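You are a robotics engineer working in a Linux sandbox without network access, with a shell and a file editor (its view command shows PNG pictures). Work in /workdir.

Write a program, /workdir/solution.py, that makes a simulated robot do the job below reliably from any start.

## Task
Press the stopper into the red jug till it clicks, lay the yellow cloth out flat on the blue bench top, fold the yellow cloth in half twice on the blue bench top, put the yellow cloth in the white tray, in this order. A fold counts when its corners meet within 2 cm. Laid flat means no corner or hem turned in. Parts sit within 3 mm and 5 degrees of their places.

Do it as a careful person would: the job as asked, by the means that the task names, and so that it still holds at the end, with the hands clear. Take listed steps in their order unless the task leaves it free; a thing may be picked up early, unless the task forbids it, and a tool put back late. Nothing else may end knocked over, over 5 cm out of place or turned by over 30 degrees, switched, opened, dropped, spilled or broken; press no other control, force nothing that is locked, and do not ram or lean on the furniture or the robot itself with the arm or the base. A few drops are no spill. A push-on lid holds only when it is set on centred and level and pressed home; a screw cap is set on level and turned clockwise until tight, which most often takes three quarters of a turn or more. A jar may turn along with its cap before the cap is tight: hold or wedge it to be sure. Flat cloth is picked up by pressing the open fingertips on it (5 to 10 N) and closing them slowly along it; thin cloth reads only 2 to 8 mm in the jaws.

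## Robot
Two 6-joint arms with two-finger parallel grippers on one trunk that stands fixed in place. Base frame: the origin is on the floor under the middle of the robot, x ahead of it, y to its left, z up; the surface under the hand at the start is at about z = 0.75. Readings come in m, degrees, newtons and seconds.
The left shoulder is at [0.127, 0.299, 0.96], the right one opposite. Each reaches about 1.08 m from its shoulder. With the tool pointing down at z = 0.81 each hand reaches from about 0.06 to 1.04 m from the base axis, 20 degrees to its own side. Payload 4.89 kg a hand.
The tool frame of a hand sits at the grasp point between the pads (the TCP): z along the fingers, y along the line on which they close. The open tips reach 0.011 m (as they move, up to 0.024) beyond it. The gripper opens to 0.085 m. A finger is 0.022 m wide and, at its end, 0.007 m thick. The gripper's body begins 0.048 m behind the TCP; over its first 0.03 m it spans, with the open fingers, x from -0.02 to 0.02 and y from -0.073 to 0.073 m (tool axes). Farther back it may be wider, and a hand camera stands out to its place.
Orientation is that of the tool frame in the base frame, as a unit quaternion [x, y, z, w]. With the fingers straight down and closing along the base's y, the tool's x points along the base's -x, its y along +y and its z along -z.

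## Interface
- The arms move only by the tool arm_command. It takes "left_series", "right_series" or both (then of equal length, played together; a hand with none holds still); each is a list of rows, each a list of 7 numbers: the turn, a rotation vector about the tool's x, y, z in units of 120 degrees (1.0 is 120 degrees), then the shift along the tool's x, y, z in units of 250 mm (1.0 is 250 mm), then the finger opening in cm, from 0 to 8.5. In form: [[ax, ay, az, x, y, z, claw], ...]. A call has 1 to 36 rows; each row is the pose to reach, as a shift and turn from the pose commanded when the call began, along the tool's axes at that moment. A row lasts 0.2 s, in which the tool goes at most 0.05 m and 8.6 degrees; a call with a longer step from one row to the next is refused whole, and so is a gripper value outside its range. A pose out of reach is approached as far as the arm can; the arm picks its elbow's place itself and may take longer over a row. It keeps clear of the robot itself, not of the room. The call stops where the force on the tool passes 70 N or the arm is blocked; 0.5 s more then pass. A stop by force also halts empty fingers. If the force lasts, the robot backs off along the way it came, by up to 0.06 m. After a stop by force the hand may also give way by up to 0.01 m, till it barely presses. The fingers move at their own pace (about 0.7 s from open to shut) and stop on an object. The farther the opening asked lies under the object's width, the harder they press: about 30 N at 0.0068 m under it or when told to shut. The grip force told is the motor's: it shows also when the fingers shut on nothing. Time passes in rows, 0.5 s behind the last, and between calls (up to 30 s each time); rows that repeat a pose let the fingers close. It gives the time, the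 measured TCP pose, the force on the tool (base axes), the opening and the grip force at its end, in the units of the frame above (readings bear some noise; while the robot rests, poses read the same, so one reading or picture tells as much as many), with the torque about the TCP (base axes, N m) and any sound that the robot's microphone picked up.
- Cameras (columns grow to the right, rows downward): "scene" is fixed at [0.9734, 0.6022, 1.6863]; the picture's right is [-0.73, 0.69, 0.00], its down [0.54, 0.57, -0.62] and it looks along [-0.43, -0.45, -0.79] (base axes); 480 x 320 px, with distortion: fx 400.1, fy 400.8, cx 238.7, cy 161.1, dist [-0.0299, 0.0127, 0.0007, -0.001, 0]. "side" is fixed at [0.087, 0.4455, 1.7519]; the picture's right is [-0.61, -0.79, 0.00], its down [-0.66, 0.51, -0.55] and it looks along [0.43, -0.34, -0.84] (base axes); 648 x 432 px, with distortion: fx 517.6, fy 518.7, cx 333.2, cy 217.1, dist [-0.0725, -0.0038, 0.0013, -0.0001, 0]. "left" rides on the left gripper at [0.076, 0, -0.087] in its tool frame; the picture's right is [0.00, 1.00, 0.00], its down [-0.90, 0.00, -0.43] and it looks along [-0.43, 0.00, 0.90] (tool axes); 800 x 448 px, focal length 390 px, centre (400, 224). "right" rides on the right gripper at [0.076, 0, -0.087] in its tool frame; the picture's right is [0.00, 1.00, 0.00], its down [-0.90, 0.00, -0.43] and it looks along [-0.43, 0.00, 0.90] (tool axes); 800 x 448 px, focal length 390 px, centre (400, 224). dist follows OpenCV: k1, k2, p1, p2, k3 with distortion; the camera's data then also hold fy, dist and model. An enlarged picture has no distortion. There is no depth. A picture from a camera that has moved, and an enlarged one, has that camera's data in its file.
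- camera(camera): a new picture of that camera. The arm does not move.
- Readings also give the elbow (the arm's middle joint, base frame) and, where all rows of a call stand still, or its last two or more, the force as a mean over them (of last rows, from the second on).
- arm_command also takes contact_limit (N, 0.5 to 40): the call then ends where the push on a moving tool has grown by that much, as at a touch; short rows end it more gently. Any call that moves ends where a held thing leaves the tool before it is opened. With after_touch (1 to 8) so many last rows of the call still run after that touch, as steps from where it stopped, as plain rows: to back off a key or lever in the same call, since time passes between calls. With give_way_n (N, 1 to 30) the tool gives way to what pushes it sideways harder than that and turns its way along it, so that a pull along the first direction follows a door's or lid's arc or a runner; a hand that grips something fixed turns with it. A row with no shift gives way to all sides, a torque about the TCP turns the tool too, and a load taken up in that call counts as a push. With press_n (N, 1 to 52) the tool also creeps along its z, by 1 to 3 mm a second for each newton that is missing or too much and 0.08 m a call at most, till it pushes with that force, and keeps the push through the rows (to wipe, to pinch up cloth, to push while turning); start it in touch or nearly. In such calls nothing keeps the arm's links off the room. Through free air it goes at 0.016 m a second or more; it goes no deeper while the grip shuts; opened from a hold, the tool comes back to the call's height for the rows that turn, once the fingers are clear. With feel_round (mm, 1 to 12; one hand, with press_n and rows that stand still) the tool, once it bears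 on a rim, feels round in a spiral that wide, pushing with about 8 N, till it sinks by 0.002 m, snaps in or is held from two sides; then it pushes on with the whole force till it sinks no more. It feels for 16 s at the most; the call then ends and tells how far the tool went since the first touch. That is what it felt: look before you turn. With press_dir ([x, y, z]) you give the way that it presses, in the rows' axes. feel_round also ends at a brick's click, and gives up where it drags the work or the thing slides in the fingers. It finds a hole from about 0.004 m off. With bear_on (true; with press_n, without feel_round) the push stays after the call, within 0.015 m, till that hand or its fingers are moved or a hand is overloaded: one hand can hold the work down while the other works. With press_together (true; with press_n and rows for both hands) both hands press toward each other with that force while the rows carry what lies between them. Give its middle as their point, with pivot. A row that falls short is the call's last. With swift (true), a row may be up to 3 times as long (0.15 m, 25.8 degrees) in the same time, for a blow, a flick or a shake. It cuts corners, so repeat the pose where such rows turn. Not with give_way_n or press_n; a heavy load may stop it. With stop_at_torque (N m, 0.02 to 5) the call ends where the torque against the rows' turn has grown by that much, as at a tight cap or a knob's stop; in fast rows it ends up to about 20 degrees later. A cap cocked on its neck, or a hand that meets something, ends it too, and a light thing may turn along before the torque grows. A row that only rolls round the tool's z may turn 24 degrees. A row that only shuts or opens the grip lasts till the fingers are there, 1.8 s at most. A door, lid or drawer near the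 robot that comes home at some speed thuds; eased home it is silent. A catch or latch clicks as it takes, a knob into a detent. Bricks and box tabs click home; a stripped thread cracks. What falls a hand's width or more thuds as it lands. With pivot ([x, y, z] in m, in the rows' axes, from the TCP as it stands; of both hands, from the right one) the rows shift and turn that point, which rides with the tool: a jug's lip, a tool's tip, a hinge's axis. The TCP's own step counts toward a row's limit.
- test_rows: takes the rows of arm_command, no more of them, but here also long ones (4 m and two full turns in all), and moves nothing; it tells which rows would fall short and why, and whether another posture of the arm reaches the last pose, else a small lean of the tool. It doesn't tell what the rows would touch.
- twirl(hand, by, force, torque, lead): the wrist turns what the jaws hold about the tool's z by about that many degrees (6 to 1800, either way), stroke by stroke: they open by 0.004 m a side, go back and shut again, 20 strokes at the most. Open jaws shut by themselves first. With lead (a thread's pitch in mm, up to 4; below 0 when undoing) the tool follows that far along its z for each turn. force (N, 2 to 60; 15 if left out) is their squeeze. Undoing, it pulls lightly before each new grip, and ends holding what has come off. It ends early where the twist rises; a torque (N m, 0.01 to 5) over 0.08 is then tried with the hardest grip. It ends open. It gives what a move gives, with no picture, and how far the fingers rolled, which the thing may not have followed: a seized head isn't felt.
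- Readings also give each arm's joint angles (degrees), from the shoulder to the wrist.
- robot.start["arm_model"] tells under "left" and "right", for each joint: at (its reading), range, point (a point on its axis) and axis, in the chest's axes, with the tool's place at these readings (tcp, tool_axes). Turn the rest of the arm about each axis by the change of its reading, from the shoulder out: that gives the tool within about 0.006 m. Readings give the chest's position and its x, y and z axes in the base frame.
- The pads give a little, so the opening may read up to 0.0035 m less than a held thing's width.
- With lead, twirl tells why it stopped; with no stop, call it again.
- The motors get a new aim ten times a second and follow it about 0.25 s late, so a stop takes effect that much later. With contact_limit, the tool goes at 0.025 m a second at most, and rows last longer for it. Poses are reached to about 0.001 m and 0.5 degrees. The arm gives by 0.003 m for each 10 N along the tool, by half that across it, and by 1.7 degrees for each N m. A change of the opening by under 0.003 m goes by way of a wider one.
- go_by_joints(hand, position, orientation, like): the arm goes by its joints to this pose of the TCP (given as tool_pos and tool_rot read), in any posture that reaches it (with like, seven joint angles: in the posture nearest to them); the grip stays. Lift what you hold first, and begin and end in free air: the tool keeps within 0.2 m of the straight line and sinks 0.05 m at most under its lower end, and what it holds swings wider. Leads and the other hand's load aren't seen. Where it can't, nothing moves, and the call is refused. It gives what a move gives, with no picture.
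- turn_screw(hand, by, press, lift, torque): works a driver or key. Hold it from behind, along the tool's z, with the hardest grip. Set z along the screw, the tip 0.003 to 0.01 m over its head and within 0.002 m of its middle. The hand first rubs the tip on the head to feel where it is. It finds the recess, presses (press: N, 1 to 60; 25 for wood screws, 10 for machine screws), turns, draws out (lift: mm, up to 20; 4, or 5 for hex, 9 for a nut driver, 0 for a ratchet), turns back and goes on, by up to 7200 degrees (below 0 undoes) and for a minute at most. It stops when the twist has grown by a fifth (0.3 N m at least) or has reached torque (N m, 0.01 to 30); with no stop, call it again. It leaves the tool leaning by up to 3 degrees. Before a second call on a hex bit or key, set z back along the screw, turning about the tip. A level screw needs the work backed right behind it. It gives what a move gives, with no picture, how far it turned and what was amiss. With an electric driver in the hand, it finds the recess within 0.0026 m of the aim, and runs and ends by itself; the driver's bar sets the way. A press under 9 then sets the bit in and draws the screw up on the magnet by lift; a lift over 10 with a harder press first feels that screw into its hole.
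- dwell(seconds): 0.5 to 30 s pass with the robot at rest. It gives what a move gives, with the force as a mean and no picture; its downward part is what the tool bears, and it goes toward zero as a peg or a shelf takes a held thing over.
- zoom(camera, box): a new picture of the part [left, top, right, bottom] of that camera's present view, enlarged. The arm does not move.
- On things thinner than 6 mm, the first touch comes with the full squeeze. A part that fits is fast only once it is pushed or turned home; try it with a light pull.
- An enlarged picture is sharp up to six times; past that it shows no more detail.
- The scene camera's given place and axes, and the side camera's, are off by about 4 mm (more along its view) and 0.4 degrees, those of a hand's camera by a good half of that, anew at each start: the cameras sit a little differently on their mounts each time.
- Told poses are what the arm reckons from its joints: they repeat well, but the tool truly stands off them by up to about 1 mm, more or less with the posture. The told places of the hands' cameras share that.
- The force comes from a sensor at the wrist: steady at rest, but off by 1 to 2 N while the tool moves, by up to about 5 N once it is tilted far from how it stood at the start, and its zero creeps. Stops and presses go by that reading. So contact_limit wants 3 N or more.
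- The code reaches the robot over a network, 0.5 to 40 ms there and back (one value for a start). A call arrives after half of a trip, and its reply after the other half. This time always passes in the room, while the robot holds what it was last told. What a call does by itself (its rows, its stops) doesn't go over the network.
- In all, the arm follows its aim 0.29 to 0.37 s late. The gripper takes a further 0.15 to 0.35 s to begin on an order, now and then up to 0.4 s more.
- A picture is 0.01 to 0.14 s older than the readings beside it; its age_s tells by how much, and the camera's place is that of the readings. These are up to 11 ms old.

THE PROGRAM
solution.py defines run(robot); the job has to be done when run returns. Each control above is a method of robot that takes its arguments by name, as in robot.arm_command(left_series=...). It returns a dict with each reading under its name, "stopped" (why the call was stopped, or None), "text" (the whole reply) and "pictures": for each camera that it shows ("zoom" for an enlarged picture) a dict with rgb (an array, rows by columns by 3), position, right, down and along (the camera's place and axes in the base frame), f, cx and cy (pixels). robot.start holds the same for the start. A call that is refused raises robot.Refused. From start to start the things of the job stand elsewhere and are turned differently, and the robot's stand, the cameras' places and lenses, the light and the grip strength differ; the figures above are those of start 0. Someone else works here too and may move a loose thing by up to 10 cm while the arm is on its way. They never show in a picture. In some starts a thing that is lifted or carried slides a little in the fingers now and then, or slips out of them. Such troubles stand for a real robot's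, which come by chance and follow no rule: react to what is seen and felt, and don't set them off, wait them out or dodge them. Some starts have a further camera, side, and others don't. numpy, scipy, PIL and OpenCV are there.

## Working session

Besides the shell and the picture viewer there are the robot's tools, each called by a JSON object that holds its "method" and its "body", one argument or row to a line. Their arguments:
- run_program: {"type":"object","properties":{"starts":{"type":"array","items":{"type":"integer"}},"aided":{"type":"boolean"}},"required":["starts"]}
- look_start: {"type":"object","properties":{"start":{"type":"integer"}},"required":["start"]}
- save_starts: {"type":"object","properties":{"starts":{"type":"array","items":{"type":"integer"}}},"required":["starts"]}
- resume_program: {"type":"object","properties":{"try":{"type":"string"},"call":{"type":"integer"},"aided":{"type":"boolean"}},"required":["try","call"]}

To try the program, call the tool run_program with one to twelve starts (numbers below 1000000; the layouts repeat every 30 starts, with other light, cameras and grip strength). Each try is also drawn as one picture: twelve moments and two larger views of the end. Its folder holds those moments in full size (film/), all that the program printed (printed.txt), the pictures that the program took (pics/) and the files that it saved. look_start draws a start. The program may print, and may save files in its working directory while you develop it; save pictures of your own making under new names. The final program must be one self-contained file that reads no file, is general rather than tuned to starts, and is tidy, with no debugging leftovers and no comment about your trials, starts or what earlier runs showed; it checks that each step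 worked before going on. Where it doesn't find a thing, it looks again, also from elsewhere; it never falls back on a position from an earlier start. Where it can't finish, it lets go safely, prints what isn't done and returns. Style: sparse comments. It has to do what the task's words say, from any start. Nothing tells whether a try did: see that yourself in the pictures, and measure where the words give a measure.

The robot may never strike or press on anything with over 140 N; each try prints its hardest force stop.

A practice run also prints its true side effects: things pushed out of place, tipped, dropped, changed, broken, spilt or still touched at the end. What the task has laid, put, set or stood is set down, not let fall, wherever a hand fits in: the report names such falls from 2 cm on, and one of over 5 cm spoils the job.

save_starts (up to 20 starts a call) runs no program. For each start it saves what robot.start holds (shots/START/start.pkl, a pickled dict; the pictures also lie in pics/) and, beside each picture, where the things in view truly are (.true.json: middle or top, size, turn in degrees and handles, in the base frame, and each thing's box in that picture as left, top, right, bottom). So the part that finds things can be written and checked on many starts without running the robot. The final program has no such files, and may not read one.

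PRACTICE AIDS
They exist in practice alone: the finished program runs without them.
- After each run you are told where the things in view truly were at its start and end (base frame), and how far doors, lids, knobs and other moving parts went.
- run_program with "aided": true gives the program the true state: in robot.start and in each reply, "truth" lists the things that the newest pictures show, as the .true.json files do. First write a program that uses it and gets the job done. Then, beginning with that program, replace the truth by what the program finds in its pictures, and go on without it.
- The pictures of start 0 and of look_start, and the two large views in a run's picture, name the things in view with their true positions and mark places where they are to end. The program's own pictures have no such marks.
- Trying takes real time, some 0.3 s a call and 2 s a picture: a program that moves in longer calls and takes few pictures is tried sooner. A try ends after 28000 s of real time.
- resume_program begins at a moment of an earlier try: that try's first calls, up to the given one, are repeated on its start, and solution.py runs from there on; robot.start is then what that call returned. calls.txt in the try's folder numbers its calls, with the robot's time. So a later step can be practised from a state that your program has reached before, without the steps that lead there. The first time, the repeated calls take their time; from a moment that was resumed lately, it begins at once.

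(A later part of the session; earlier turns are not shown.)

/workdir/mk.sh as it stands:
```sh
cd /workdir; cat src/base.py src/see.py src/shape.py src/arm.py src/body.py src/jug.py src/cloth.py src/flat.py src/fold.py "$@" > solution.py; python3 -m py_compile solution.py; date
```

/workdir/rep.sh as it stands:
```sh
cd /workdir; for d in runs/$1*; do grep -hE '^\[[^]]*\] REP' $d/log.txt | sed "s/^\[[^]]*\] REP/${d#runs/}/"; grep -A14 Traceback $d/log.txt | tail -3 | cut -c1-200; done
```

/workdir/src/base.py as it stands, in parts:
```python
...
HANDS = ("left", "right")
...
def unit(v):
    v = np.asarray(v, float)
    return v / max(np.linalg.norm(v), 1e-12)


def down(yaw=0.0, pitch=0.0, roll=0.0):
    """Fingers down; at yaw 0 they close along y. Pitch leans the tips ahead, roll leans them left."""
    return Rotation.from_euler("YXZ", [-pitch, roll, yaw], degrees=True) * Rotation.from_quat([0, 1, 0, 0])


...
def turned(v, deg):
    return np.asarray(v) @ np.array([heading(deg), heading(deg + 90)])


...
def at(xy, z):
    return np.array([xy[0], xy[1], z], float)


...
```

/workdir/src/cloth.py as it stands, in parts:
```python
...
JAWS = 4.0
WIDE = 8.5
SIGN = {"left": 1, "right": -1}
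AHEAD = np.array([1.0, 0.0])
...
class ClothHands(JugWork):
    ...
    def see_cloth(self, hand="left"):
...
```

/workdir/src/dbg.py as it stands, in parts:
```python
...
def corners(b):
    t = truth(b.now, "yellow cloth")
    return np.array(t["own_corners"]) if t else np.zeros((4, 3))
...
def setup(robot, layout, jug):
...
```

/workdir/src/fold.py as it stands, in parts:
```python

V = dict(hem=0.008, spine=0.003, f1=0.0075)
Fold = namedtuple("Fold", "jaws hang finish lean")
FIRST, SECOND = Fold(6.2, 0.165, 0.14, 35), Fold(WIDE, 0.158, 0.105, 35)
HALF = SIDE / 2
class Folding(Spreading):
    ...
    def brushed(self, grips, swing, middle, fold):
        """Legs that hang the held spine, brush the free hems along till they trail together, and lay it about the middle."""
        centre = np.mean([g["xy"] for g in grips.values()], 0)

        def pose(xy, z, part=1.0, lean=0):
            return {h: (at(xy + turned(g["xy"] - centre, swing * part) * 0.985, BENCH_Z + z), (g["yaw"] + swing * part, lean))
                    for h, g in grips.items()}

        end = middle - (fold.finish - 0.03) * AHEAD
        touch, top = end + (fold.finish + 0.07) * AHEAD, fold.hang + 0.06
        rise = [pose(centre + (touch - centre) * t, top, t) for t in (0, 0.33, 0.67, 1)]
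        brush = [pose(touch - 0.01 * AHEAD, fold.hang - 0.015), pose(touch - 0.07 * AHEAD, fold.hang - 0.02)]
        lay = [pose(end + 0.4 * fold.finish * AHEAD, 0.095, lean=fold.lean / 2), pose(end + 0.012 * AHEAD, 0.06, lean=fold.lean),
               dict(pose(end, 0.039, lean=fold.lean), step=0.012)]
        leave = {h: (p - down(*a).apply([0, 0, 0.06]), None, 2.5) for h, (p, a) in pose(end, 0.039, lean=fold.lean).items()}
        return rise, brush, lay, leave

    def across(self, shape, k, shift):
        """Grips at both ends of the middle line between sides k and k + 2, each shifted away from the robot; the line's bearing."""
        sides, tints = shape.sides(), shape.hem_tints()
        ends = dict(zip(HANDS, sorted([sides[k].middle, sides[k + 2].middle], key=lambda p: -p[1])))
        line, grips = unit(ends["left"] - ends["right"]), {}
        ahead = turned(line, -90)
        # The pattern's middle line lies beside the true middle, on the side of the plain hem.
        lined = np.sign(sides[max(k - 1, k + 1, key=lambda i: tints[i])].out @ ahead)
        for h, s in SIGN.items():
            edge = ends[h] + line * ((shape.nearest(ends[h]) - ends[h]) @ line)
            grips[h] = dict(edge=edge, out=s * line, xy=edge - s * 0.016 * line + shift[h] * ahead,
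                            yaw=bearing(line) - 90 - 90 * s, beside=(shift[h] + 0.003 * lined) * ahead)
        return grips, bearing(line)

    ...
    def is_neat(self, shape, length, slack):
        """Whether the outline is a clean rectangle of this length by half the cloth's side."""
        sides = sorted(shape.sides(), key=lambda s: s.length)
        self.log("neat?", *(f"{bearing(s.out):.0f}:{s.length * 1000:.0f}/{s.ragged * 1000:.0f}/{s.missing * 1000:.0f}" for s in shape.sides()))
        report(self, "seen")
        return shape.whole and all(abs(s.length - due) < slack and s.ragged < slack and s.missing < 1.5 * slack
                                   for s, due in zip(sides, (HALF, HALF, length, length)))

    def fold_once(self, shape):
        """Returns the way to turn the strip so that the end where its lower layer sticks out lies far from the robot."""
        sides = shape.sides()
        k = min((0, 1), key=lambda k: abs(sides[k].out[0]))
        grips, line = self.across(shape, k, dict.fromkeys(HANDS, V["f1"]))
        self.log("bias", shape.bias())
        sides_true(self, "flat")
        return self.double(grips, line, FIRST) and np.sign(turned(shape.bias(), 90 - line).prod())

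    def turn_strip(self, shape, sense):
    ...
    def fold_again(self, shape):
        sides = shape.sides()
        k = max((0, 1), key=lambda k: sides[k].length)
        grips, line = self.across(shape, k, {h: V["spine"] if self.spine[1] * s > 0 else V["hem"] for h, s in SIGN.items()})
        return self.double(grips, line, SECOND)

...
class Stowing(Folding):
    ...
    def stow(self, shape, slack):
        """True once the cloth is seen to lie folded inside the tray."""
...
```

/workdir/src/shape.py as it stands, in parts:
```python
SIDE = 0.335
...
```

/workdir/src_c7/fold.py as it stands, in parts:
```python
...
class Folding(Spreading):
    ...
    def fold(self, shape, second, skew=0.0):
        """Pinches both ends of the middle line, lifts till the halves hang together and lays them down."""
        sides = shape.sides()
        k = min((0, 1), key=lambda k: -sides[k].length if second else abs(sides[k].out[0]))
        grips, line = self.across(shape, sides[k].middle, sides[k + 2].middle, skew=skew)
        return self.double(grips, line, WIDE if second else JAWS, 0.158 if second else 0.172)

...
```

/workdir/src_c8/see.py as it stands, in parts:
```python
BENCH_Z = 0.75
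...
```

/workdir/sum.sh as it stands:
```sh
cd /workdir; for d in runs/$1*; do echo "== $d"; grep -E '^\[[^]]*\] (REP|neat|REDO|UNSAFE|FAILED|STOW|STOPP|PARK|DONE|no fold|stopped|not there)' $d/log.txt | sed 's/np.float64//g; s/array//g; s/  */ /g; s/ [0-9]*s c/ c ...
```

```bash
cd /workdir && ls runs | tail -40 | tr '\n' ' '; echo; tail -1 runs/067_start46/truth.jsonl | cut -c1-1800; echo; python3 f2.py 061 | cut -c1-200; python3 f2.py 067 | cut -c1-200
```

```text
038_start9 039_start9 040_start9 041_start9 042_start9 043_start9 044_start9 045_start9 046_start9 047_start9 048_start9 049_start9 050_start9 051_start9 052_start9 053_start9 054_start9 055_start9 056_start9 057_start9 058_start9 059_start9 060_start9 061_start32 061_start36 061_start39 061_start41 061_start42 061_start43 062_start9 063_start9 064_start9 065_start43 066_start43 067_start32 067_start36 067_start45 067_start46 067_start47 067_start48 
{"call": 373, "name": "camera", "truth": [{"name": "small red jug", "centre": [0.526, 0.278, 0.842], "size": [0.101, 0.072, 0.184], "yaw": 145.0, "tilt": 0, "foot_top_z": [0.75, 0.934], "handles": [[0.565, 0.251, 0.894]]}, {"name": "small black stopper", "centre": [0.517, 0.284, 0.931], "size": [0.048, 0.048, 0.041], "yaw": 170.0, "tilt": 0, "foot_top_z": [0.91, 0.951]}, {"name": "yellow cloth", "centre": [0.575, -0.337, 0.759], "corners": [[0.662, -0.406, 0.766], [0.625, -0.232, 0.755], [0.483, -0.287, 0.772], [0.525, -0.427, 0.764]], "top_z": 0.783, "own_corners": [[0.625, -0.232, 0.755], [0.619, -0.255, 0.769], [0.635, -0.25, 0.755], [0.629, -0.239, 0.755]], "lies_open": 0.26}, {"name": "blue bench top", "top": [0.725, -0.02, 0.75], "size": [1.21, 0.69], "yaw": -90.0}, {"name": "tray", "top": [0.595, -0.34, 0.754], "size": [0.224, 0.224], "yaw": -90.0}, {"name":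 "white tray", "centre": [0.595, -0.34, 0.766], "size": [0.23, 0.23, 0.032], "yaw": -90.0, "tilt": 0, "foot_top_z": [0.75, 0.782]}]}

061_start39 239 hem L line 70
    [0, 1] strip [-176.  158.] mid -9.1 lat [ 4. 14.] hang [156. 137.] dist [156. 138.] final along [-8. -7.] out [3. 9.] z [1. 1.]
    [3, 2] strip [-172.  163.] mid -4.8 lat [0. 8.] hang [159. 160.] dist [159. 160.] final along [ 6. 10.] out [-8. -2.] z [1. 2.]
061_start39 480 hem L line 70
    [0, 3] strip [-169.  153.] mid -8.0 lat [ 4. 13.] hang [157. 135.] dist [158. 137.] final along [-4. -2.] out [ 4. 13.] z [1. 1.]
    [1, 2] strip [-154.  157.] mid 1.4 lat [-22.   9.] hang [156. 151.] dist [158. 152.] final along [-0.  8.] out [-29.  12.] z [1. 1.]
061_start41 131 hem R line 111
    [0, 1] strip [-176.  155.] mid -10.8 lat [ 5. 18.] hang [157. 134.] dist [158. 138.] final along [ -3. -11.] out [-1.  9.] z [1. 3.]
    [3, 2] strip [-174.  159.] mid -7.6 lat [ 3. 12.] hang [160. 158.] dist [161. 159.] final along [5. 7.] out [-8. -2.] z [1. 2.]
061_start42 183 hem L line 70
    [1, 0] strip [-169.  143.] mid -13.4 lat [ -0. -11.] hang [158. 147.] dist [159. 149.] final along [3. 5.] out [-6. -1.] z [2. 8.]
    [2, 3] strip [-176.  153.] mid -11.7 lat [-2. 10.] hang [156. 135.] dist [157. 137.] final along [-3. -6.] out [1. 5.] z [1. 4.]
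061_start43 109 hem R line 110
    [3, 0] strip [-172.  163.] mid -4.5 lat [ 2. 16.] hang [168. 161.] dist [168. 162.] final along [5. 7.] out [-11.   7.] z [1. 1.]
    [2, 1] strip [-177.  152.] mid -12.9 lat [ 2. 18.] hang [172. 134.] dist [173. 136.] final along [ -1. -12.] out [-6. 10.] z [1. 1.]
061_start43 296 hem L line 70
    [0, 1] strip [-172.  150.] mid -11.0 lat [-3. 22.] hang [163. 136.] dist [167. 137.] final along [ 0. -9.] out [-4. 15.] z [1. 1.]
    [3, 2] strip [-171.  156.] mid -7.7 lat [-2. 15.] hang [172. 156.] dist [173. 156.] final along [7. 1.] out [-15.   6.] z [6. 1.]
067_start32 304 hem L line 70
    [1, 0] strip [-168.  164.] mid -2.0 lat [16. 17.] hang [162. 159.] dist [163. 160.] final along [10. 13.] out [ 3. -1.] z [1. 4.]
    [2, 3] strip [-180.  136.] mid -22.2 lat [ 8. -8.] hang [154. 123.] dist [157. 123.] final along [ -4. -18.] out [ 13. -14.] z [3. 4.]
067_start45 322 hem R line 107
    [1, 0] strip [-156.  165.] mid 4.6 lat [14. 12.] hang [209. 214.] dist [227. 237.] final along [-6. 42.] out [-54. -54.] z [0. 3.]
    [2, 3] strip [-176.  150.] mid -13.0 lat [2. 5.] hang [159. 140.] dist [163. 141.] final along [-17. -18.] out [49. 60.] z [ 1. 12.]
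067_start46 314 hem R line 108
    [3, 0] strip [-169.  161.] mid -4.0 lat [ 9. 11.] hang [155. 158.] dist [155. 158.] final along [0. 7.] out [3. 3.] z [1. 1.]
    [2, 1] strip [-173.  154.] mid -9.9 lat [ 5. -1.] hang [156. 151.] dist [157. 151.] final along [-12.   4.] out [  5. -11.] z [ 1. 13.]
067_start47 201 hem R line 115
    [1, 0] strip [-148.  128.] mid -9.8 lat [-60.  41.] hang [155. 121.] dist [163. 125.] final along [  5. -14.] out [-74.  38.] z [12.  5.]
    [2, 3] strip [-176.  152.] mid -12.2 lat [ 4. 25.] hang [148. 134.] dist [151. 135.] final along [0. 9.] out [19. 17.] z [1. 1.]
067_start47 568 hem R line 111
    [3, 0] strip [-162.  170.] mid 4.3 lat [ 6. -2.] hang [153. 157.] dist [153. 159.] final along [ 7. 17.] out [ 0. -7.] z [3. 1.]
    [2, 1] strip [-174.  135.] mid -19.7 lat [9. 0.] hang [153. 116.] dist [154. 118.] final along [ -3. -22.] out [ 17. -11.] z [9. 5.]
067_start48 235 hem R line 110
    [1, 0] strip [-161.  170.] mid 4.5 lat [ 10. -10.] hang [139. 174.] dist [140. 178.] final along [-12.  26.] out [ 16. -38.] z [1. 4.]
    [2, 3] strip [-175.  154.] mid -10.8 lat [ 3. 19.] hang [156. 140.] dist [156. 141.] final along [-7. -7.] out [12. 10.] z [1. 8.]
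```

```bash
cd /workdir && for r in 0{37..66}; do sh rep.sh $r 2>/dev/null | cut -c1-190 | head -9; done | head -150
```

```text
037_start9 hang [0.0028, 0.0032] (+20,+77,z-156) (+17,+67,z-153) (-7,+59,z-176) (-23,+67,z-156) w147 [ 0.2 -0.4 -1.1]
037_start9 brush (+58,+79,z-137) (+51,+74,z-136) (+52,+66,z-137) (+26,+74,z-137) w145 [-0.1  0.  -1.1]
037_start9 fold2 {'inset': 0.005, 'shift': 0.0, 'jaws': 8.5} spread 25 (+0,-5,z3) (-3,-2,z2) (+12,+10,z1) (-10,-2,z1)
038_start9 hang [0.0036, 0.0032] (+17,+82,z-155) (+15,+70,z-155) (-4,+74,z-158) (-23,+84,z-137) w134 [ 0.1  0.1 -1.2]
038_start9 brush (+48,+86,z-136) (+47,+77,z-137) (+43,+75,z-137) (+6,+85,z-137) w135 [ 0.1 -0.1 -1.5]
038_start9 fold2 {'inset': 0.016, 'shift': 0.008, 'jaws': 8.5} spread 28 (+8,-4,z2) (+7,+4,z1) (+5,+6,z1) (-20,-6,z1)
039_start9 hang [0.0032, 0.0032] (+1,+83,z-156) (+7,+58,z-170) (-14,+73,z-176) (-28,+82,z-154) w137 [ 0.5 -0.7 -1. ]
039_start9 brush (+53,+87,z-137) (+65,+56,z-137) (+49,+73,z-135) (+19,+83,z-137) w136 [ 0.9 -0.4 -1.4]
039_start9 fold2 {'inset': 0.016, 'shift': 0.0, 'jaws': 6.2} spread 33 (-8,-10,z2) (+11,+14,z7) (+9,+3,z1) (-13,-8,z1)
040_start9 base 0:166,162,170,164/86 6.4:157,153,157,152/64 4.2:145,141,147,143/42 2.1:136,132,138,133/21 1.0:134,131,136,126/9 0.0:133,130,139,129/4 open:159,157,174,162/86 up:159,157,174,1
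040_start9 s4 0:159,157,173,161/86 6.4:149,146,161,150/65 4.2:141,137,152,140/43 2.1:132,127,140,127/20 1.0:131,128,138,126/11 0.0:130,126,137,124/8 open:159,156,171,156/85 up:159,156,171,15
040_start9 p18 0:159,156,166,150/88 6.4:122,118,132,114/84 4.2:122,118,132,114/84 2.1:122,118,132,114/84 1.0:122,118,132,114/84 0.0:122,118,132,114/84 open:125,121,133,116/88 up:147,144,159,
040_start9 p4 0:151,146,164,147/85 6.4:141,138,153,135/63 4.2:131,127,142,125/41 2.1:121,117,133,115/21 1.0:117,113,130,112/13 0.0:116,113,129,112/11 open:141,137,151,134/86 up:141,137,151,1
041_start9 hang [0.0032, 0.0032] (+15,+81,z-156) (+14,+69,z-156) (-7,+61,z-175) (-21,+72,z-156) w135 [-0.2  0.1 -0.6]
041_start9 brush (+49,+86,z-135) (+47,+79,z-135) (+49,+72,z-136) (+26,+83,z-136) w136 [ 0.3  0.3 -1.4]
041_start9 down (+142,+84,z-38) (+140,+79,z-38) (+142,+72,z-39) (+121,+84,z-39) w135 [-0.3 -0.8 -1.4]
041_start9 fold2 {'lead': 0.12, 'finish': 0.09, 'lean': 35, 'dip': 0.02} spread 24 (+5,-4,z3) (+4,+1,z2) (+6,+8,z1) (-15,-4,z1)
042_start9 -1 0 z0.148:38,85 34,80^ 39,71 12,81 | z0.135:54,86 48,81 54,72 28,82 | z0.12:76,86 70,82 76,73 50,83
042_start9 -1 15 z0.148:45,84 43,78 47,70 24,80 | z0.135:63,85 59,79 65,72 42,82 | z0.12:85,85 80,80 86,72 64,83
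042_start9 -1 30 z0.148:44,84^ 44,77^ 54,70 32,78 | z0.135:60,86 58,79 75,72 53,79 | z0.12:82,87 79,81 95,74 73,81
042_start9 -1 45 z0.148:42,83^ 43,73^ 55,66 29,74 | z0.135:58,86 57,77^ 78,70 55,77 | z0.12:77,86^ 75,78^ 97,71 74,77
042_start9 1 0 z0.148:16,85 20,78 30,71 54,78^ | z0.135:35,84 43,76 48,72 66,79 | z0.12:49,85 56,76 60,73 77,79
042_start9 1 -20 z0.148:31,85 36,77 37,71 62,77^ | z0.135:47,86 56,78 57,72 73,78 | z0.12:61,86 68,78 70,72 86,79
043_start9 hang [0.0043, 0.0028] (+17,+84,z-138) (+16,+73,z-139) (-5,+78,z-176) (-21,+90,z-156) w137 [ 0.3 -0.5 -1.6]
043_start9 brush (+37,+84,z-133) (+34,+77,z-131) (+62,+74,z-137) (+28,+89,z-137) w135 [ 0.3 -0.3 -1.6]
043_start9 down (+124,+85,z-34) (+120,+79,z-35) (+151,+77,z-38) (+121,+90,z-38) w135 [-0.7 -0.4 -1.2]
043_start9 fold2 spread 33 (-5,-3,z5) (-9,+3,z4) (+22,+6,z1) (-8,-8,z1)
044_start9 hang [0.0032, 0.0028] (+8,+81,z-140) (+12,+60,z-148) (-5,+61,z-175) (-19,+69,z-156) w136 [ 0.  -1.  -1.8]
044_start9 brush (+28,+82,z-136) (+36,+64,z-136) (+52,+61,z-137) (+28,+71,z-137) w134 [ 0.6  0.  -1.6]
044_start9 down (+126,+82,z-39) (+129,+63,z-36) (+145,+60,z-39) (+122,+70,z-39) w135 [-0.7 -0.6 -1.4]
044_start9 fold2 spread 24 (-6,-5,z6) (-2,+8,z6) (+15,+3,z3) (-7,-7,z1)
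045_start9 hang [0.0032, 0.0036] (+18,+81,z-155) (+16,+71,z-153) (-5,+63,z-175) (-18,+72,z-155) w136 [ 0.2  0.1 -0.7]
045_start9 brush (+54,+85,z-137) (+48,+81,z-136) (+53,+73,z-137) (+24,+82,z-137) w135 [ 0.1 -0.1 -1.6]
045_start9 down (+145,+83,z-37) (+142,+79,z-38) (+145,+71,z-38) (+119,+82,z-38) w135 [-0.4 -0.3 -1.4]
045_start9 fold2 spread 28 (+6,-4,z2) (+5,-1,z2) (+8,+7,z1) (-18,-4,z1)
046_start9 flat spread 469 (+167,+163,z1) (-158,+164,z1) (-168,-164,z5) (+158,-163,z1)
046_start9 hang [0.0013, 0.0015] (+7,-176,z-184) (+5,-151,z-181) (-9,+176,z-168) (+10,+154,z-202) w296 [ 0.4 -0.1 -1. ]
046_start9 brush (+66,-174,z-149) (+55,-150,z-151) (+29,+175,z-151) (+75,+153,z-151) w295 [ 0.5  0.2 -1.1]
046_start9 down (+173,-173,z-36) (+169,-150,z-38) (+146,+180,z-38) (+185,+160,z-36) w295 [-0.3 -0.4 -1.2]
046_start9 fold1 spread 353 (+7,+177,z4) (+2,+154,z1) (-23,-175,z1) (+16,-155,z2)
046_start9 turned spread 355 (+10,+178,z3) (+4,+154,z1) (-26,-176,z1) (+12,-156,z2)
046_start9 hang [0.0028, 0.0028] (+22,+67,z-158) (+28,+11,z-181) (-6,+1,z-201) (+3,+85,z-141) w139 [ 0.2 -0.2 -1.6]
046_start9 brush (+58,+75,z-136) (+87,+17,z-136) (+32,-36,z-136) (+6,+88,z-136) w139 [ 0.7  0.  -1.4]
046_start9 down (+145,+75,z-36) (+171,+19,z-38) (+119,-36,z-39) (+101,+90,z-39) w139 [-0.6 -0.6 -1.3]
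047_start9 hang [0.0032, 0.0028] (+13,+81,z-157) (+13,+72,z-156) (-6,+45,z-188) (-21,+72,z-154) w134 [-0.1  0.  -1.5]
047_start9 brush (+65,+79,z-137) (+60,+75,z-137) (+64,+30,z-123) (+36,+76,z-137) w136 [ 0.3  0.4 -1.4]
047_start9 down (+145,+80,z-38) (+141,+76,z-38) (+135,+32,z-23) (+124,+77,z-38) w135 [-0.1 -0.8 -1.3]
047_start9 fold2 spread 51 (+9,-14,z1) (+5,-10,z1) (-1,+34,z16) (-12,-11,z1)
048_start9 a [168, 164, 168, 163] [-0.01  -0.01  -0.01  -0.006] 0.0855 0.7615
048_start9 6.8 [159, 156, 155, 151] [-0.016 -0.016 -0.016 -0.012] 0.0685 0.7674
048_start9 5.1 [147, 144, 146, 141] [-0.021 -0.021 -0.021 -0.017] 0.0504 0.7716
048_start9 3.4 [137, 134, 137, 130] [-0.023 -0.023 -0.023 -0.019] 0.0316 0.7742
048_start9 1.7 [132, 128, 131, 122] [-0.024 -0.024 -0.024 -0.019] 0.0153 0.7751
048_start9 0.0 [127, 125, 131, 119] [-0.024 -0.024 -0.024 -0.02 ] 0.0028 0.7752
048_start9 up0.015 [124, 122, 134, 122] [-0.034 -0.034 -0.034 -0.029] 0.0028 0.7853
048_start9 up0.025 [110, 109, 130, 114] [-0.06  -0.06  -0.06  -0.057] 0.0028 0.8109
049_start9 a [168, 164, 169, 163] [-0.022 -0.022 -0.022 -0.018] 0.0428 0.7728
049_start9 2.2 [158, 157, 156, 152] [-0.024 -0.024 -0.024 -0.02 ] 0.0216 0.7749
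049_start9 again [166, 164, 163, 158] [-0.013 -0.013 -0.013 -0.008] 0.0799 0.7636
049_start9 5.2 [149, 149, 146, 141] [-0.02  -0.02  -0.02  -0.016] 0.0524 0.7712
049_start9 3.5 [138, 138, 136, 130] [-0.023 -0.023 -0.023 -0.019] 0.0336 0.7741
049_start9 1.8 [128, 128, 124, 116] [-0.024 -0.024 -0.024 -0.019] 0.0168 0.7752
049_start9 0.0 [117, 119, 119, 112] [-0.024 -0.024 -0.024 -0.019] 0.0024 0.7752
049_start9 up [107, 110, 118, 107] [-0.059 -0.059 -0.059 -0.055] 0.0024 0.8102
    b.play(b.plan([{"left": (eye + 0.1 * u + 0.05 * UP,)}, {"right": (b.pos("right") + 0.2 * UP,), "step": 0.025, "rest": 3}]))
050_start9 hang [0.0028, 0.0024] (+13,+78,z-155) (+15,+67,z-156) (-7,+64,z-171) (-24,+71,z-153) w136 [ 0.4  0.  -1.2]
050_start9 brush (+51,+83,z-137) (+49,+76,z-137) (+48,+73,z-137) (+24,+80,z-137) w135 [ 0.6 -0.2 -1.3]
050_start9 down (+143,+82,z-36) (+140,+77,z-37) (+140,+73,z-38) (+118,+81,z-38) w136 [-0.3 -0.4 -1.5]
050_start9 fold2 spread 24 (+7,-4,z3) (+4,+1,z2) (+5,+5,z1) (-17,-3,z1)
051_start9 a [168, 164, 169, 163] 0.0428 1.9
051_start9 2.2 [160, 156, 159, 152] 0.0216 2.0
051_start9 again [159, 157, 158, 151] 0.0713 2.2
051_start9 5.2 [151, 150, 149, 141] 0.0532 2.4
051_start9 3.5 [140, 139, 140, 131] 0.0349 1.7
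051_start9 1.8 [128, 131, 128, 119] 0.0155 1.1
051_start9 0.0 [126, 130, 125, 115] 0.0028 36.7
051_start9 up [113, 118, 122, 109] 0.0028 37.0
051_start9 up2 [11, 21, 35, 20] 0.0028 36.9
052_start9 hang [0.006, 0.0024] (+18,+72,z-150) (+18,+63,z-158) (-5,+77,z-163) (-21,+87,z-140) w135 [ 0.2  0.  -1.4]
052_start9 brush (+52,+73,z-136) (+53,+68,z-137) (+45,+81,z-137) (+11,+89,z-137) w135 [ 0.5 -0.4 -1.4]
052_start9 down (+134,+77,z-34) (+142,+74,z-33) (+141,+84,z-37) (+115,+93,z-38) w135 [-0.3 -0.5 -1.3]
052_start9 fold2 spread 33 (+2,+5,z5) (+9,+8,z5) (+8,-2,z3) (-18,-11,z1)
053_start9 hang [0.0028, 0.0024] (+5,+73,z-157) (+10,+50,z-171) (-7,+81,z-160) (-22,+86,z-138) w134 [-0.2 -0.1 -1. ]
053_start9 brush (+61,+76,z-137) (+72,+46,z-137) (+45,+81,z-137) (+11,+86,z-137) w135 [ 0.5 -0.2 -1.4]
053_start9 down (+145,+78,z-37) (+162,+57,z-34) (+146,+79,z-38) (+121,+86,z-38) w137 [-0.3 -1.1 -1.3]
053_start9 fold2 spread 49 (+1,-3,z2) (+18,+17,z5) (+3,-4,z1) (-22,-11,z1)
054_start9 hang [0.0036, 0.0036] (+17,+83,z-155) (+16,+72,z-156) (-6,+80,z-158) (-24,+87,z-137) w135 [ 0.6 -0.7 -1.2]
054_start9 brush (-27,+85,z-137) (-41,+74,z-137) (-45,+85,z-137) (-39,+91,z-129) w136 [ 0.4 -0.4 -1.4]
054_start9 down (-117,+87,z-38) (-131,+78,z-38) (-135,+89,z-38) (-124,+93,z-31) w135 [ 1.4 -0.2 -0.7]
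054_start9 fold2 spread 18 (-9,+1,z1) (+4,-9,z1) (+8,+2,z1) (-2,+6,z9)
055_start9 hang [0.0041, 0.0032] (+19,+81,z-157) (+17,+70,z-156) (+2,+75,z-159) (-15,+82,z-143) w136 [ 0.1 -0.3 -1. ]
055_start9 brush (-32,+82,z-137) (-40,+73,z-137) (-42,+83,z-137) (-33,+86,z-133) w134 [ 0.  -0.2 -1.3]
055_start9 down (-130,+86,z-38) (-138,+77,z-38) (-141,+84,z-38) (-128,+89,z-31) w136 [ 1.6  0.2 -1.4]
055_start9 fold2 spread 17 (-5,+2,z1) (+3,-7,z1) (+6,+0,z1) (-6,+5,z9)
055_start9 hang [0.0036, 0.0024] (+7,+83,z-166) (+5,+82,z-151) (-7,+56,z-158) (-22,+63,z-139) w134 [ 0.4 -0.1 -1.3]
055_start9 brush (-4,+71,z-125) (-55,+76,z-130) (-65,+60,z-130) (-54,+69,z-123) w133 [ 0.4 -0.5 -1.4]
055_start9 down (-146,+78,z-38) (-138,+81,z-38) (-145,+61,z-37) (-128,+71,z-31) w132 [ 1.8  1.  -1.7]
055_start9 refold spread 22 (+6,+5,z1) (-2,+8,z1) (+6,-12,z2) (-12,-2,z9)
056_start9 hang [[-13.0, 25.0, -223.0], [2.0, -2.0, -226.0], [-3.0, -27.0, -229.0], [-47.0, -3.0, -205.0]]
056_start9 brush [[-21.0, 39.0, -199.0], [19.0, 19.0, -199.0], [-24.0, -37.0, -199.0], [-53.0, -18.0, -199.0]]
056_start9 laid spread 108 (-6,+39,z1) (-45,+21,z1) (+25,-62,z1) (+27,+2,z1)
057_start9 pinched g0.0015 spread 17 (-4,+2,z1) (+3,-7,z1) (+6,-0,z1) (-6,+5,z8)
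057_start9 up g0.0015 spread 15 (-5,+2,z1) (+3,-7,z1) (+6,+0,z1) (-6,+4,z5)
057_start9 dragged g0.0015 spread 15 (-4,+2,z1) (+4,-7,z1) (+6,+1,z1) (-6,+5,z5)
  File "solution.py", line 568, in go
    raise Unsafe("no clear way for the arm", self.why)
<run_path>.Unsafe: ('no clear way for the arm', ('reach', 'right', array([0.7957, 0.0278, 0.8402]), array([ 87.3234, -13.9349,   0.7015])))
058_start9 spun spread 16 (-4,+2,z1) (+3,-7,z1) (+7,-0,z1) (-5,+5,z8)
058_start9 pinched spread 26 (-0,+3,z1) (+6,-6,z1) (+9,-1,z1) (-15,+5,z8)
058_start9 tow spread 32 (-0,+4,z1) (+7,-5,z1) (+12,-1,z1) (-19,+1,z7)
058_start9 tow spread 37 (-1,+7,z5) (+10,-4,z5) (+14,-5,z5) (-23,+2,z11)
058_start9 tow spread 37 (-1,+7,z5) (+10,-4,z5) (+14,-5,z5) (-22,+2,z11)
058_start9 stowed spread 38 (-1,+7,z5) (+9,-4,z5) (+14,-5,z5) (-23,+2,z11)
059_start9 spun spread 17 (-4,+2,z1) (+3,-7,z1) (+6,-0,z1) (-6,+5,z9)
    ~~~~~~~^^^^^^^^^^^^^^^^^^^^^^^^^^
  File "solution.py", line 568, in go
    raise Unsafe("no clear way for the arm", self.why)
060_start9 spun spread 16 (-4,+1,z1) (+3,-7,z1) (+7,+0,z1) (-5,+5,z9)
060_start9 pinched spread 16 (-3,+2,z1) (+4,-6,z1) (+6,-0,z1) (-6,+5,z8)
060_start9 tow spread 14 (-4,+1,z1) (+3,-7,z1) (+6,+0,z1) (-5,+4,z3)
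060_start9 tow spread 16 (-4,+3,z5) (+3,-5,z5) (+6,-1,z5) (-6,+2,z15)
060_start9 tow spread 17 (-3,+3,z5) (+3,-5,z5) (+7,-0,z5) (-6,+3,z15)
060_start9 stowed spread 17 (-4,+3,z5) (+3,-5,z5) (+6,-0,z5) (-6,+3,z16)
    ~~~~~~~~~~~~~~^^
  File "solution.py", line 728, in check_jug
    self.locate_jug()
    ~~~~~~~~~~~~~~^^
  File "solution.py", line 728, in check_jug
    self.locate_jug()
061_start39 hang [0.0021, 0.0021] (-4,+165,z-174) (-6,-165,z-176) (-8,-173,z-175) (-18,+156,z-173) w290 [-0.7  0.2  0.2]
061_start39 down (+162,+166,z-37) (+163,-169,z-38) (+158,-175,z-38) (+158,+162,z-38) w293 [0.3 0.3 0.8]
061_start39 seen spread 340 (+2,-170,z2) (+2,+164,z1) (-3,+170,z1) (-3,-166,z1)
062_start9 start [325. 328. 327. 326.] [1. 1. 5. 1.] 0.99
062_start9 spread [163. 257. 246. 249.] [ 1.  8. 13.  7.] 0.32
062_start9 s0 [163. 257. 246. 249.] [ 1.  8. 13.  7.] 0.32
062_start9 spread [267. 263. 232. 230.] [3. 1. 1. 1.] 0.75
062_start9 s1 [267. 286. 284. 260.] [2. 1. 1. 1.] 0.81
063_start9 start [325. 328. 327. 326.] [1. 1. 5. 1.] 0.99
063_start9 put [328. 317. 317. 329.] [1. 1. 1. 1.] 0.91
063_start9 put [236. 333. 319. 314.] [1. 3. 9. 1.] 0.87
063_start9 s0 [263. 333. 327. 314.] [1. 3. 7. 1.] 0.9
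063_start9 [ 0.723 -0.13   0.751  0.46  -0.122  0.753  0.463  0.211  0.757  0.788  0.177  0.751]
063_start9 put [251. 312. 310. 314.] [1. 1. 1. 1.] 0.8
063_start9 put [205. 329. 298. 315.] [1. 5. 7. 1.] 0.8
063_start9 s1 [255. 329. 322. 310.] [1. 5. 6. 8.] 0.88
063_start9 [ 0.704 -0.126  0.751  0.449 -0.125  0.755  0.448  0.204  0.756  0.769  0.177  0.758]
064_start9 {'hem': 0.008, 'spine': 0.003, 'f1': 0.008, 'only': 1} Fold(jaws=6.2, hang=0.165, finish=0.14, lean=35) Fold(jaws=8.5, hang=0.158, finish=0.105, lean=35)
064_start9 hang [0.0125, 0.012] (+23,-166,z-158) (+25,-154,z-165) (+10,+168,z-175) (+14,+163,z-155) w295 [ 0.1  0.1 -1. ]
064_start9 down (+150,-168,z-39) (+153,-161,z-39) (+157,+168,z-39) (+145,+166,z-34) w295 [-0.5 -0.3 -0.7]
064_start9 seen spread 335 (-1,+168,z2) (+2,+162,z1) (+4,-167,z1) (-5,-163,z4)
```

```bash
cd /workdir && cat src/e7.py src/e4.py; cat lib.py | head -40; grep -E "fold|REP|pinched" runs/055_start9/log.txt | cut -c1-420 | head -8; grep -E "^\[" runs/061_start41/log.txt | grep -E "fold |spine off" | cut -c1-600 | tail -4; diff src_c8/cloth.py src/cloth.py
```

```text
@guarded
def run(robot):
    b = setup(robot, 9, (0.396, 0.518))
    b.cloth = np.array([0.6, 0.035])
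    shape = b.see_cloth(); sides_true(b, "start")
    b.smooth(shape, AHEAD); shape = b.see_cloth()
    for n in range(2):
        for way, insets, shut in ((-AHEAD, (0.028, 0.028), (0, 0.13)), (AHEAD, (0.036, 0.054), (0, 0))):
            side = max(shape.sides(), key=lambda s: s.out @ way)
            along = turned(side.out, 90) * np.sign(side.out[0])
            grips = {}
            for (h, s), inset, c in zip(SIGN.items(), insets, shut):
                tip = shape.nearest(side.middle + s * along * (side.length / 2 + 0.02) + 0.02 * side.out)
                grips[h] = dict(edge=tip, xy=tip - inset * side.out - s * 0.014 * along, yaw=bearing(along) - 90 - 90 * s)
                SHUT[h] = c
            if b.pinch(grips):
                if n: b.stretch(0.33)
                b.go({"step": 0.015, **{h: (at(g["xy"] + 0.03 * side.out, TOUCH_Z + 0.01),) for h, g in grips.items()}})
                b.release(HANDS)
            shape = b.see_cloth(); sides_true(b, "put")
        b.smooth(shape, AHEAD, 0.04); shape = b.see_cloth()
        b.smooth(shape, -AHEAD, 0.05); shape = b.see_cloth()
        corner_zooms(b, f"s{n}"); b.log("REP", corners(b).ravel())

V.update(shift=0.008, shift_r=0.004, lead=0.06, finish=0.105, jaws=8.5, way=1, lean=35, x=0.6)
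@guarded
def run(robot):
    b = setup(robot, 9, (0.396, 0.518))
    b.cloth = np.array([0.6, 0.035])
    shape = Outline([Cam(p, 8.5) for p in _pickle.load(open("/workdir/runs/036_start9/view028.pkl", "rb"))], b.cloth, 0.3, b.bench)
    sides = shape.sides(); k = min((0, 1), key=lambda k: -sides[k].length)
    grips, line = b.across(shape, sides[k].middle, sides[k + 2].middle)
    grips["left"]["xy"] += heading(line + 90) * V.get("shift", 0) - heading(line) * V.get("more", 0)
    grips["right"]["xy"] += heading(line + 90) * V.get("shift_r", 0)
    b.double(grips, line, V.get("jaws", 8.5), 0.158)
    shape = b.see_cloth(); report(b, f"fold2")
    V.update(finish=0.14)
    b.refold(shape); shape = b.see_cloth(); report(b, "refold")
import pickle, cv2, numpy as np, glob, json, os, sys
exec(open('/workdir/src/base.py').read()); exec(open('/workdir/src/arm.py').read())
exec(open("/workdir/src/see.py").read()); exec(open("/workdir/src/shape.py").read())
def load(p):
    d=pickle.load(open(p,'rb'))
    one=lambda d: Cam(d, d.get('jaws', 8.5 if d['rgb'].shape[1]==800 and abs(d['f']-390)<20 else None))
    return [one(x) for x in d] if isinstance(d,list) else one(d)
np.set_printoptions(precision=3,suppress=True,linewidth=200)
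def start(s): return pickle.load(open(f'/workdir/shots/{s}/start.pkl','rb'))
def things(s):
    T={}
    for f in glob.glob(f'/workdir/shots/{s}/pics/*.true.json'):
        for t in json.load(open(f))['things']: T[t['name']]=t
    return T
def tri(cs,ps):
    A=np.zeros((3,3));b=np.zeros(3)
    for c,p in zip(cs,ps):
        r=c.rays(np.array(p,float)); M=np.eye(3)-np.outer(r,r); A+=M;b+=M@c.pos
    return np.linalg.solve(A,b)
def mont(ims, cols, out='/workdir/v/a.jpg', w=None, labels=None):
    ims=[i if i.ndim==3 else np.dstack([i]*3) for i in ims]
    if w: ims=[cv2.resize(i,(w,int(i.shape[0]*w/i.shape[1])),interpolation=cv2.INTER_AREA if i.shape[1]>w else cv2.INTER_CUBIC) for i in ims]
    H=max(i.shape[0] for i in ims); W=max(i.shape[1] for i in ims)
    rows=(len(ims)+cols-1)//cols
    M=np.zeros((rows*H,cols*W,3),np.uint8)
    for k,i in enumerate(ims):
        i=np.ascontiguousarray(i).copy()
        if labels: cv2.putText(i,str(labels[k]),(4,16),0,0.5,(255,255,255),1,cv2.LINE_AA)
        M[k//cols*H:k//cols*H+i.shape[0],k%cols*W:k%cols*W+i.shape[1]]=i
    cv2.imwrite(out,M[:,:,::-1],[cv2.IMWRITE_JPEG_QUALITY,90])
def truths(d):
    T={}
    for l in open(d+'/truth.jsonl'):
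        r=json.loads(l)
        for t in r['truth']:
            if t['name']=='yellow cloth' and 'own_corners' in t: T[r['call']]=t
    return T
[340.8 0s c0] fold [0.6   0.035] {'left': {'edge': array([0.6261, 0.1136]), 'xy': array([0.6135, 0.1008]), 'yaw': -107.3319288658589}, 'right': {'edge': array([ 0.5751, -0.0477]), 'xy': array([ 0.5764, -0.0313]), 'yaw': 72.6680711341411}} 8.5
[360.6 55s c8] pinched [(0.008, 18.5), (0.0032, 6.3)] []
[364.9 74s c11] REP hang [0.0041, 0.0032] (+19,+81,z-157) (+17,+70,z-156) (+2,+75,z-159) (-15,+82,z-143) w136 [ 0.1 -0.3 -1. ]
[367.2 83s c13] REP brush (-32,+82,z-137) (-40,+73,z-137) (-42,+83,z-137) (-33,+86,z-133) w134 [ 0.  -0.2 -1.3]
[369.9 96s c15] REP down (-130,+86,z-38) (-138,+77,z-38) (-141,+84,z-38) (-128,+89,z-31) w136 [ 1.6  0.2 -1.4]
[376.6 107s c19] REP fold2 spread 17 (-5,+2,z1) (+3,-7,z1) (+6,+0,z1) (-6,+5,z9)
[376.6 108s c19] fold [0.58  0.035] {'left': {'edge': array([0.6958, 0.117 ]), 'xy': array([0.6956, 0.101 ]), 'yaw': -92.67767692565519}, 'right': {'edge': array([ 0.6881, -0.0496]), 'xy': array([ 0.6894, -0.0336]), 'yaw': 87.32232307434481}} 8.5
[409.0 191s c27] pinched [(0.0041, 10.1), (0.0024, 36.4)] []
[230.5 346s c109] fold [0.58  0.035] {'left': {'edge': array([0.5744, 0.203 ]), 'xy': array([0.5737, 0.187 ]), 'yaw': -93.22543787458183}, 'right': {'edge': array([ 0.556, -0.131]), 'xy': array([ 0.5566, -0.115 ]), 'yaw': 86.77456212541817}} Fold(jaws=4.0, hang=0.172, finish=0.14) [ 0.724 -0.136  0.751  0.742  0.19   0.751  0.411  0.21   0.756  0.393 -0.12   0.751]
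[279.3 446s c131] fold [0.58  0.035] {'left': {'edge': array([0.5736, 0.1133]), 'xy': array([0.5821, 0.0993]), 'yaw': -70.84788432313822}, 'right': {'edge': array([ 0.6289, -0.0457]), 'xy': array([ 0.6306, -0.0282]), 'yaw': 109.15211567686178}} Fold(jaws=8.5, hang=0.158, finish=0.105) [ 0.469 -0.096  0.751  0.782  0.011  0.753  0.784  0.018  0.751  0.47  -0.093  0.751]
[341.2 581s c164] spine off -0.006315425588908959
[689.3 1098s c308] fold [0.58  0.035] {'left': {'edge': array([0.6064, 0.2035]), 'xy': array([0.6027, 0.1879]), 'yaw': -104.53232534456318}, 'right': {'edge': array([ 0.5233, -0.1192]), 'xy': array([ 0.5271, -0.1037]), 'yaw': 75.46767465543682}} Fold(jaws=4.0, hang=0.172, finish=0.14) [ 0.765  0.168  0.755  0.692 -0.15   0.751  0.368 -0.079  0.757  0.444  0.232  0.765]
6d5
< SHUT = dict(left=0.0, right=0.0)
68c67
<         shape = Outline(cam, grip["edge"], 0.08, self.bench, 0.0005)
---
>         shape = Outline(cam.centre_on_fingers(), grip["edge"], 0.08, self.bench, 0.0005)
75c74,81
<             return dict(grip, xy=grip["xy"] + np.median(near @ grip["out"]) * grip["out"])
---
>             xy = grip["xy"] + np.median(near @ grip["out"]) * grip["out"]
>             if "beside" in grip:
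>                 axis = heading(grip["yaw"] + 90)
>                 off = shape.stripe(xy, axis, -grip["out"])
>                 self.log("stripe", hand, off, grip["beside"] @ axis)
>                 if off is not None:
>                     xy = xy + axis * off + grip["beside"]
>             return dict(grip, xy=xy)
80d85
<                 offset = -turned(self.lens_error, self.attitude(hand)[0]) * (hand == self.HAND)
82c87
<                     return dict(grip, xy=new["xy"] + offset)
---
>                     return dict(grip, xy=new["xy"])
99c104
<             self.go(*settle, {"rows": 2, "ease": True, **{h: (None, None, max(claw, SHUT[h])) for h in grips}}, press_n=press)
---
>             self.go(*settle, {"rows": 2, "ease": True, **{h: (None, None, claw) for h in grips}}, press_n=press)
102c107
<     def pinch(self, grips, jaws=JAWS, press=9, least=0.0009):
---
>     def pinch(self, grips, jaws=JAWS, press=9):
113c118
<             if any(self.now[h + "_gripper_force"] < 5 and self.gap(h) > SHUT[h] / 100 + 0.0005 * bool(SHUT[h]) for h in grips):
---
>             if any(self.now[h + "_gripper_force"] < 5 for h in grips):
116c121
<                         {"rows": 2, **{h: (None, None, SHUT[h]) for h in grips}}, press_n=less)
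---
>                         {"rows": 2, **{h: (None, None, 0.0) for h in grips}}, press_n=less)
120c125
<         if all(self.gap(h) > least for h in grips):
---
>         if len(self.holding(grips)) == len(grips):
167,174c172,186
<     def stretch(self, widest):
<         """Draws the hands apart till the cloth is taut; how far apart they then are."""
<         line = self.pos("left") - self.pos("right")
<         extra = unit(line) * (widest - norm(line)) / 2
<         legs = {h: (self.pos(h) + s * extra,) for h, s in SIGN.items()}
<         tension = (self.force("right") - self.force("left")) @ unit(line) / 2
<         if len(self.holding(HANDS)) == 2 and tension < 2 and self.safe(self.plan([legs])):
<             self.go(legs, step=0.005, contact_limit=3)
---
>     def stretch(self, widest=0.44):
>         """Draws the hands apart till the cloth is just taut, since a harder pull leaves it out of shape; how far apart they are."""
>         def pull():
>             return (self.force("right") - self.force("left")) @ line / 2
> 
>         line = unit(self.pos("left") - self.pos("right"))
>         slack = min(pull(), 1.0)
>         for _ in range(9):
>             width = norm(self.pos("left") - self.pos("right"))
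>             leg = {"rest": 3, **{h: (self.pos(h) + s * 0.011 * line,) for h, s in SIGN.items()}}
>             self.log("pull", round(width, 3), round(pull() - slack, 1), self.now["stopped"])
>             if pull() - slack > 0.6 or width > widest or len(self.holding(HANDS)) < 2 or not self.safe(self.plan([leg])):
>                 break
>             if self.go(leg, step=0.005, contact_limit=3)["stopped"]:
>                 break
```

```bash
cd /workdir && cp -r src src_c9 && python3 - <<'E'
import re
s=open('src/fold.py').read()
s=s.replace('''V = dict(hem=0.008, spine=0.003, f1=0.0075)
Fold = namedtuple("Fold", "jaws hang finish lean")
FIRST, SECOND = Fold(6.2, 0.165, 0.14, 35), Fold(WIDE, 0.158, 0.105, 35)''','''V = dict(hem=0.008, spine=0.003, lean1=45, lean_hem=0, lean_spine=45)
Fold = namedtuple("Fold", "jaws hang finish")
FIRST, SECOND = Fold(JAWS, 0.148, 0.14), Fold(WIDE, 0.134, 0.105)''')
a=s.index('        def pose(xy, z, part=1.0, lean=0):'); b=s.index('        return rise, brush, lay, leave')
s=s[:a]+'''        def pose(xy, z, part=1.0, least=0):
            attitudes = {h: (g["yaw"] + swing * part, max(g["lean"], least) * part) for h, g in grips.items()}
            return {h: (at(xy + turned(grips[h]["xy"] - centre, swing * part) * 0.985, BENCH_Z + z) - down(*a).apply([0, 0, 0.024]), a)
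                    for h, a in attitudes.items()}

        end = middle - (fold.finish - 0.044) * AHEAD
        touch, top = end + (fold.finish + 0.056) * AHEAD, fold.hang + 0.06
        rise = [pose(centre + (touch - centre) * t, top, t) for t in (0, 0.33, 0.67, 1)]
        brush = [pose(touch - 0.01 * AHEAD, fold.hang - 0.015), pose(touch - 0.07 * AHEAD, fold.hang - 0.02)]
        lay = [pose(end + (0.4 * fold.finish - 0.007) * AHEAD, 0.072, least=17), pose(end + 0.012 * AHEAD, 0.04, least=35),
               dict(pose(end, 0.019, least=35), step=0.012)]
        leave = {h: (p - down(*a).apply([0, 0, 0.06]), None, 2.5) for h, (p, a) in pose(end, 0.019, least=35).items()}
'''+s[b:]
s=s.replace('''        grips, line = self.across(shape, k, dict.fromkeys(HANDS, V["f1"]))
''','''        grips, line = self.across(shape, k, dict.fromkeys(HANDS, 0.0), dict.fromkeys(HANDS, V["lean1"]))
''')
s=s.replace('''        grips, line = self.across(shape, k, {h: V["spine"] if self.spine[1] * s > 0 else V["hem"] for h, s in SIGN.items()})
''','''        at_spine = {h: self.spine[1] * s > 0 for h, s in SIGN.items()}
        grips, line = self.across(shape, k, {h: V["spine"] if at_spine[h] else V["hem"] for h in HANDS},
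                                  {h: V["lean_spine"] if at_spine[h] else V["lean_hem"] for h in HANDS})
''')
s=s.replace("def across(self, shape, k, shift):","def across(self, shape, k, shift, lean):")
s=s.replace("grips[h] = dict(edge=edge, out=s * line, xy=edge - s * 0.016 * line + shift[h] * ahead,","grips[h] = dict(edge=edge, out=s * line, xy=edge - s * 0.016 * line + shift[h] * ahead, lean=lean[h],")
open('src/fold.py','w').write(s)
E
cat > src/e10.py <<'E'

import glob as _glob
exec(open("/workdir/exp.py").read())
@guarded
def run(robot):
    n = max(int(d.split("/")[-1][:3]) for d in _glob.glob("/workdir/runs/*") if _glob.glob(d + "/log.txt") and "ENDED" in open(d + "/log.txt").read() or d.endswith("067_start48")) + 1
    b = setup(robot, LAYOUT, JUG)
    try:
        V.update(QUEUE[n])
        b.log("REP", n, QUEUE[n])
        b.cloth = np.array([0.6, 0.035])
        shape = b.see_cloth()
        if V.get("from") != "strip":
            sense = b.fold_once(shape)
            shape = b.see_cloth(); b.is_neat(shape, SIDE, 0.02)
            if V.get("only"): return
            b.turn_strip(shape, sense)
            shape = b.see_cloth()
        else:
            C = corners(b)[:, :2].mean(0); b.spine = unit(shape.middle - C)
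        b.is_neat(shape, SIDE, 0.02)
        b.fold_again(shape)
        shape = b.see_cloth(); b.is_neat(shape, HALF, 0.02)
        if V.get("stow"): b.log("REP stowed", b.stow(shape, 0.02))
    finally:
        b.log("ENDED")
E
cat > exp.py <<'E'
LAYOUT, JUG = 9, (0.396, 0.518)
QUEUE = {68: dict(lean1=45, lean_hem=0, lean_spine=45),
         69: dict(lean1=60, lean_hem=15, lean_spine=15, spine=0.008)}
E
sh mk.sh src/dbg.py src/e10.py
```

```text
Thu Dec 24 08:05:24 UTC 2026
```

{"method": "resume_program", "body": {
  "try": "028_start9",
  "call": 145,
  "aided": true
}}

```text
start 9: the program ran to its end; ended at 373 s after 42 calls; force stops 0; side effects: none; picture: runs/068_start9/film.png
truly, at the start (base frame, m): small red jug middle [0.456, 0.155, 0.842], turned -58.0 degrees; small black stopper middle [0.515, 0.283, 0.77], turned 6.0 degrees; yellow cloth middle [0.713, 0.253, 0.769], its own corners [[0.621, 0.269, 0.775], [0.671, 0.15, 0.77], [0.719, 0.153, 0.751], [0.721, 0.376, 0.751]], 27% lying open; blue bench top top [0.675, -0.02, 0.75], turned -90.0 degrees; tray top [0.545, -0.34, 0.754], turned -90.0 degrees; white tray middle [0.545, -0.34, 0.766], turned -90.0 degrees
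truly, at the end (base frame, m): small red jug middle [0.39, 0.528, 0.842], turned -58.0 degrees; small black stopper middle [0.396, 0.518, 0.931], turned 4.0 degrees; yellow cloth middle [0.565, 0.032, 0.753], its own corners [[0.629, -0.053, 0.751], [0.641, -0.042, 0.751], [0.647, -0.048, 0.751], [0.635, -0.05, 0.757]], 26% lying open; blue bench top top [0.675, -0.02, 0.75], turned -90.0 degrees; tray top [0.545, -0.34, 0.754], turned -90.0 degrees; white tray middle [0.545, -0.34, 0.766], turned -90.0 degrees
```

```bash
cd /workdir && sh sum.sh 068; grep -E "stripe|pinched" runs/068*/log.txt | cut -c1-150
```

```text
== runs/068_start9
[287.1 c0] REP 68 {'lean1': 45, 'lean_hem': 0, 'lean_spine': 45}
[288.6 c2] REP flat [325. 328. 327. 326.] [1. 1. 5. 1.] 0.99
[306.5 c10] REP hang [0.002, 0.0024] (+36,-167,z-160) (+35,-155,z-160) (+16,+169,z-169) (+32,+163,z-158) w296 [-0.8 -0.5 -0.5]
[311.2 c13] REP down (+166,-166,z-36) (+160,-161,z-36) (+164,+170,z-36) (+163,+166,z-32) w295 [-0.8 -0.1 -1. ]
[317.9 c17] neat? -91:171/3/2 -0:341/2/6 91:171/2/9 180:336/1/2
[317.9 c17] REP seen spread 336 (+3,+168,z1) (-3,+163,z1) (+0,-168,z1) (-1,-163,z4)
[336.1 c24] neat? -162:170/1/1 -72:340/2/6 19:170/1/8 108:335/2/1
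[336.1 c24] REP seen spread 334 (+4,+167,z1) (-1,+162,z1) (-1,-167,z1) (-2,-163,z4)
[360.9 c35] REP hang [0.0032, 0.0036] (-18,-82,z-149) (-17,-71,z-150) (+1,-79,z-154) (+15,-87,z-134) w138 [-1.1 -1.5 -1.2]
[365.8 c38] REP down (+120,-95,z-37) (+132,-86,z-37) (+137,-91,z-37) (+125,-93,z-31) w136 [-0.3 -0.9 -1.9]
[372.7 c42] neat? -93:171/1/3 -2:171/1/8 88:167/1/1 176:169/1/1
[372.7 c42] REP seen spread 19 (-9,+5,z1) (+3,-6,z1) (+9,-0,z1) (-3,+2,z7)
[292.6 794s c4] stripe left -0.0025389041516423426 0.0029999999999999996
[292.6 795s c5] stripe right 0.0002297297434924533 -0.0029999999999999996
[301.7 825s c7] pinched [(0.002, 14.8), (0.0024, 6.3)] []
[340.4 961s c26] stripe left -0.002362139316547802 0.0
[340.4 962s c27] stripe right 0.009420357210857244 -0.005
[355.9 1090s c32] pinched [(0.0036, 12.6), (0.0036, 13.8)] []
```

```bash
cd /workdir && cat > exp.py <<'E'
LAYOUT, JUG = 9, (0.396, 0.518)
QUEUE = {69: dict(lean1=60, lean_hem=20, lean_spine=60),
         70: dict(lean1=30, lean_hem=20, lean_spine=20, spine=0.008)}
E
```

```text
(no output)
```

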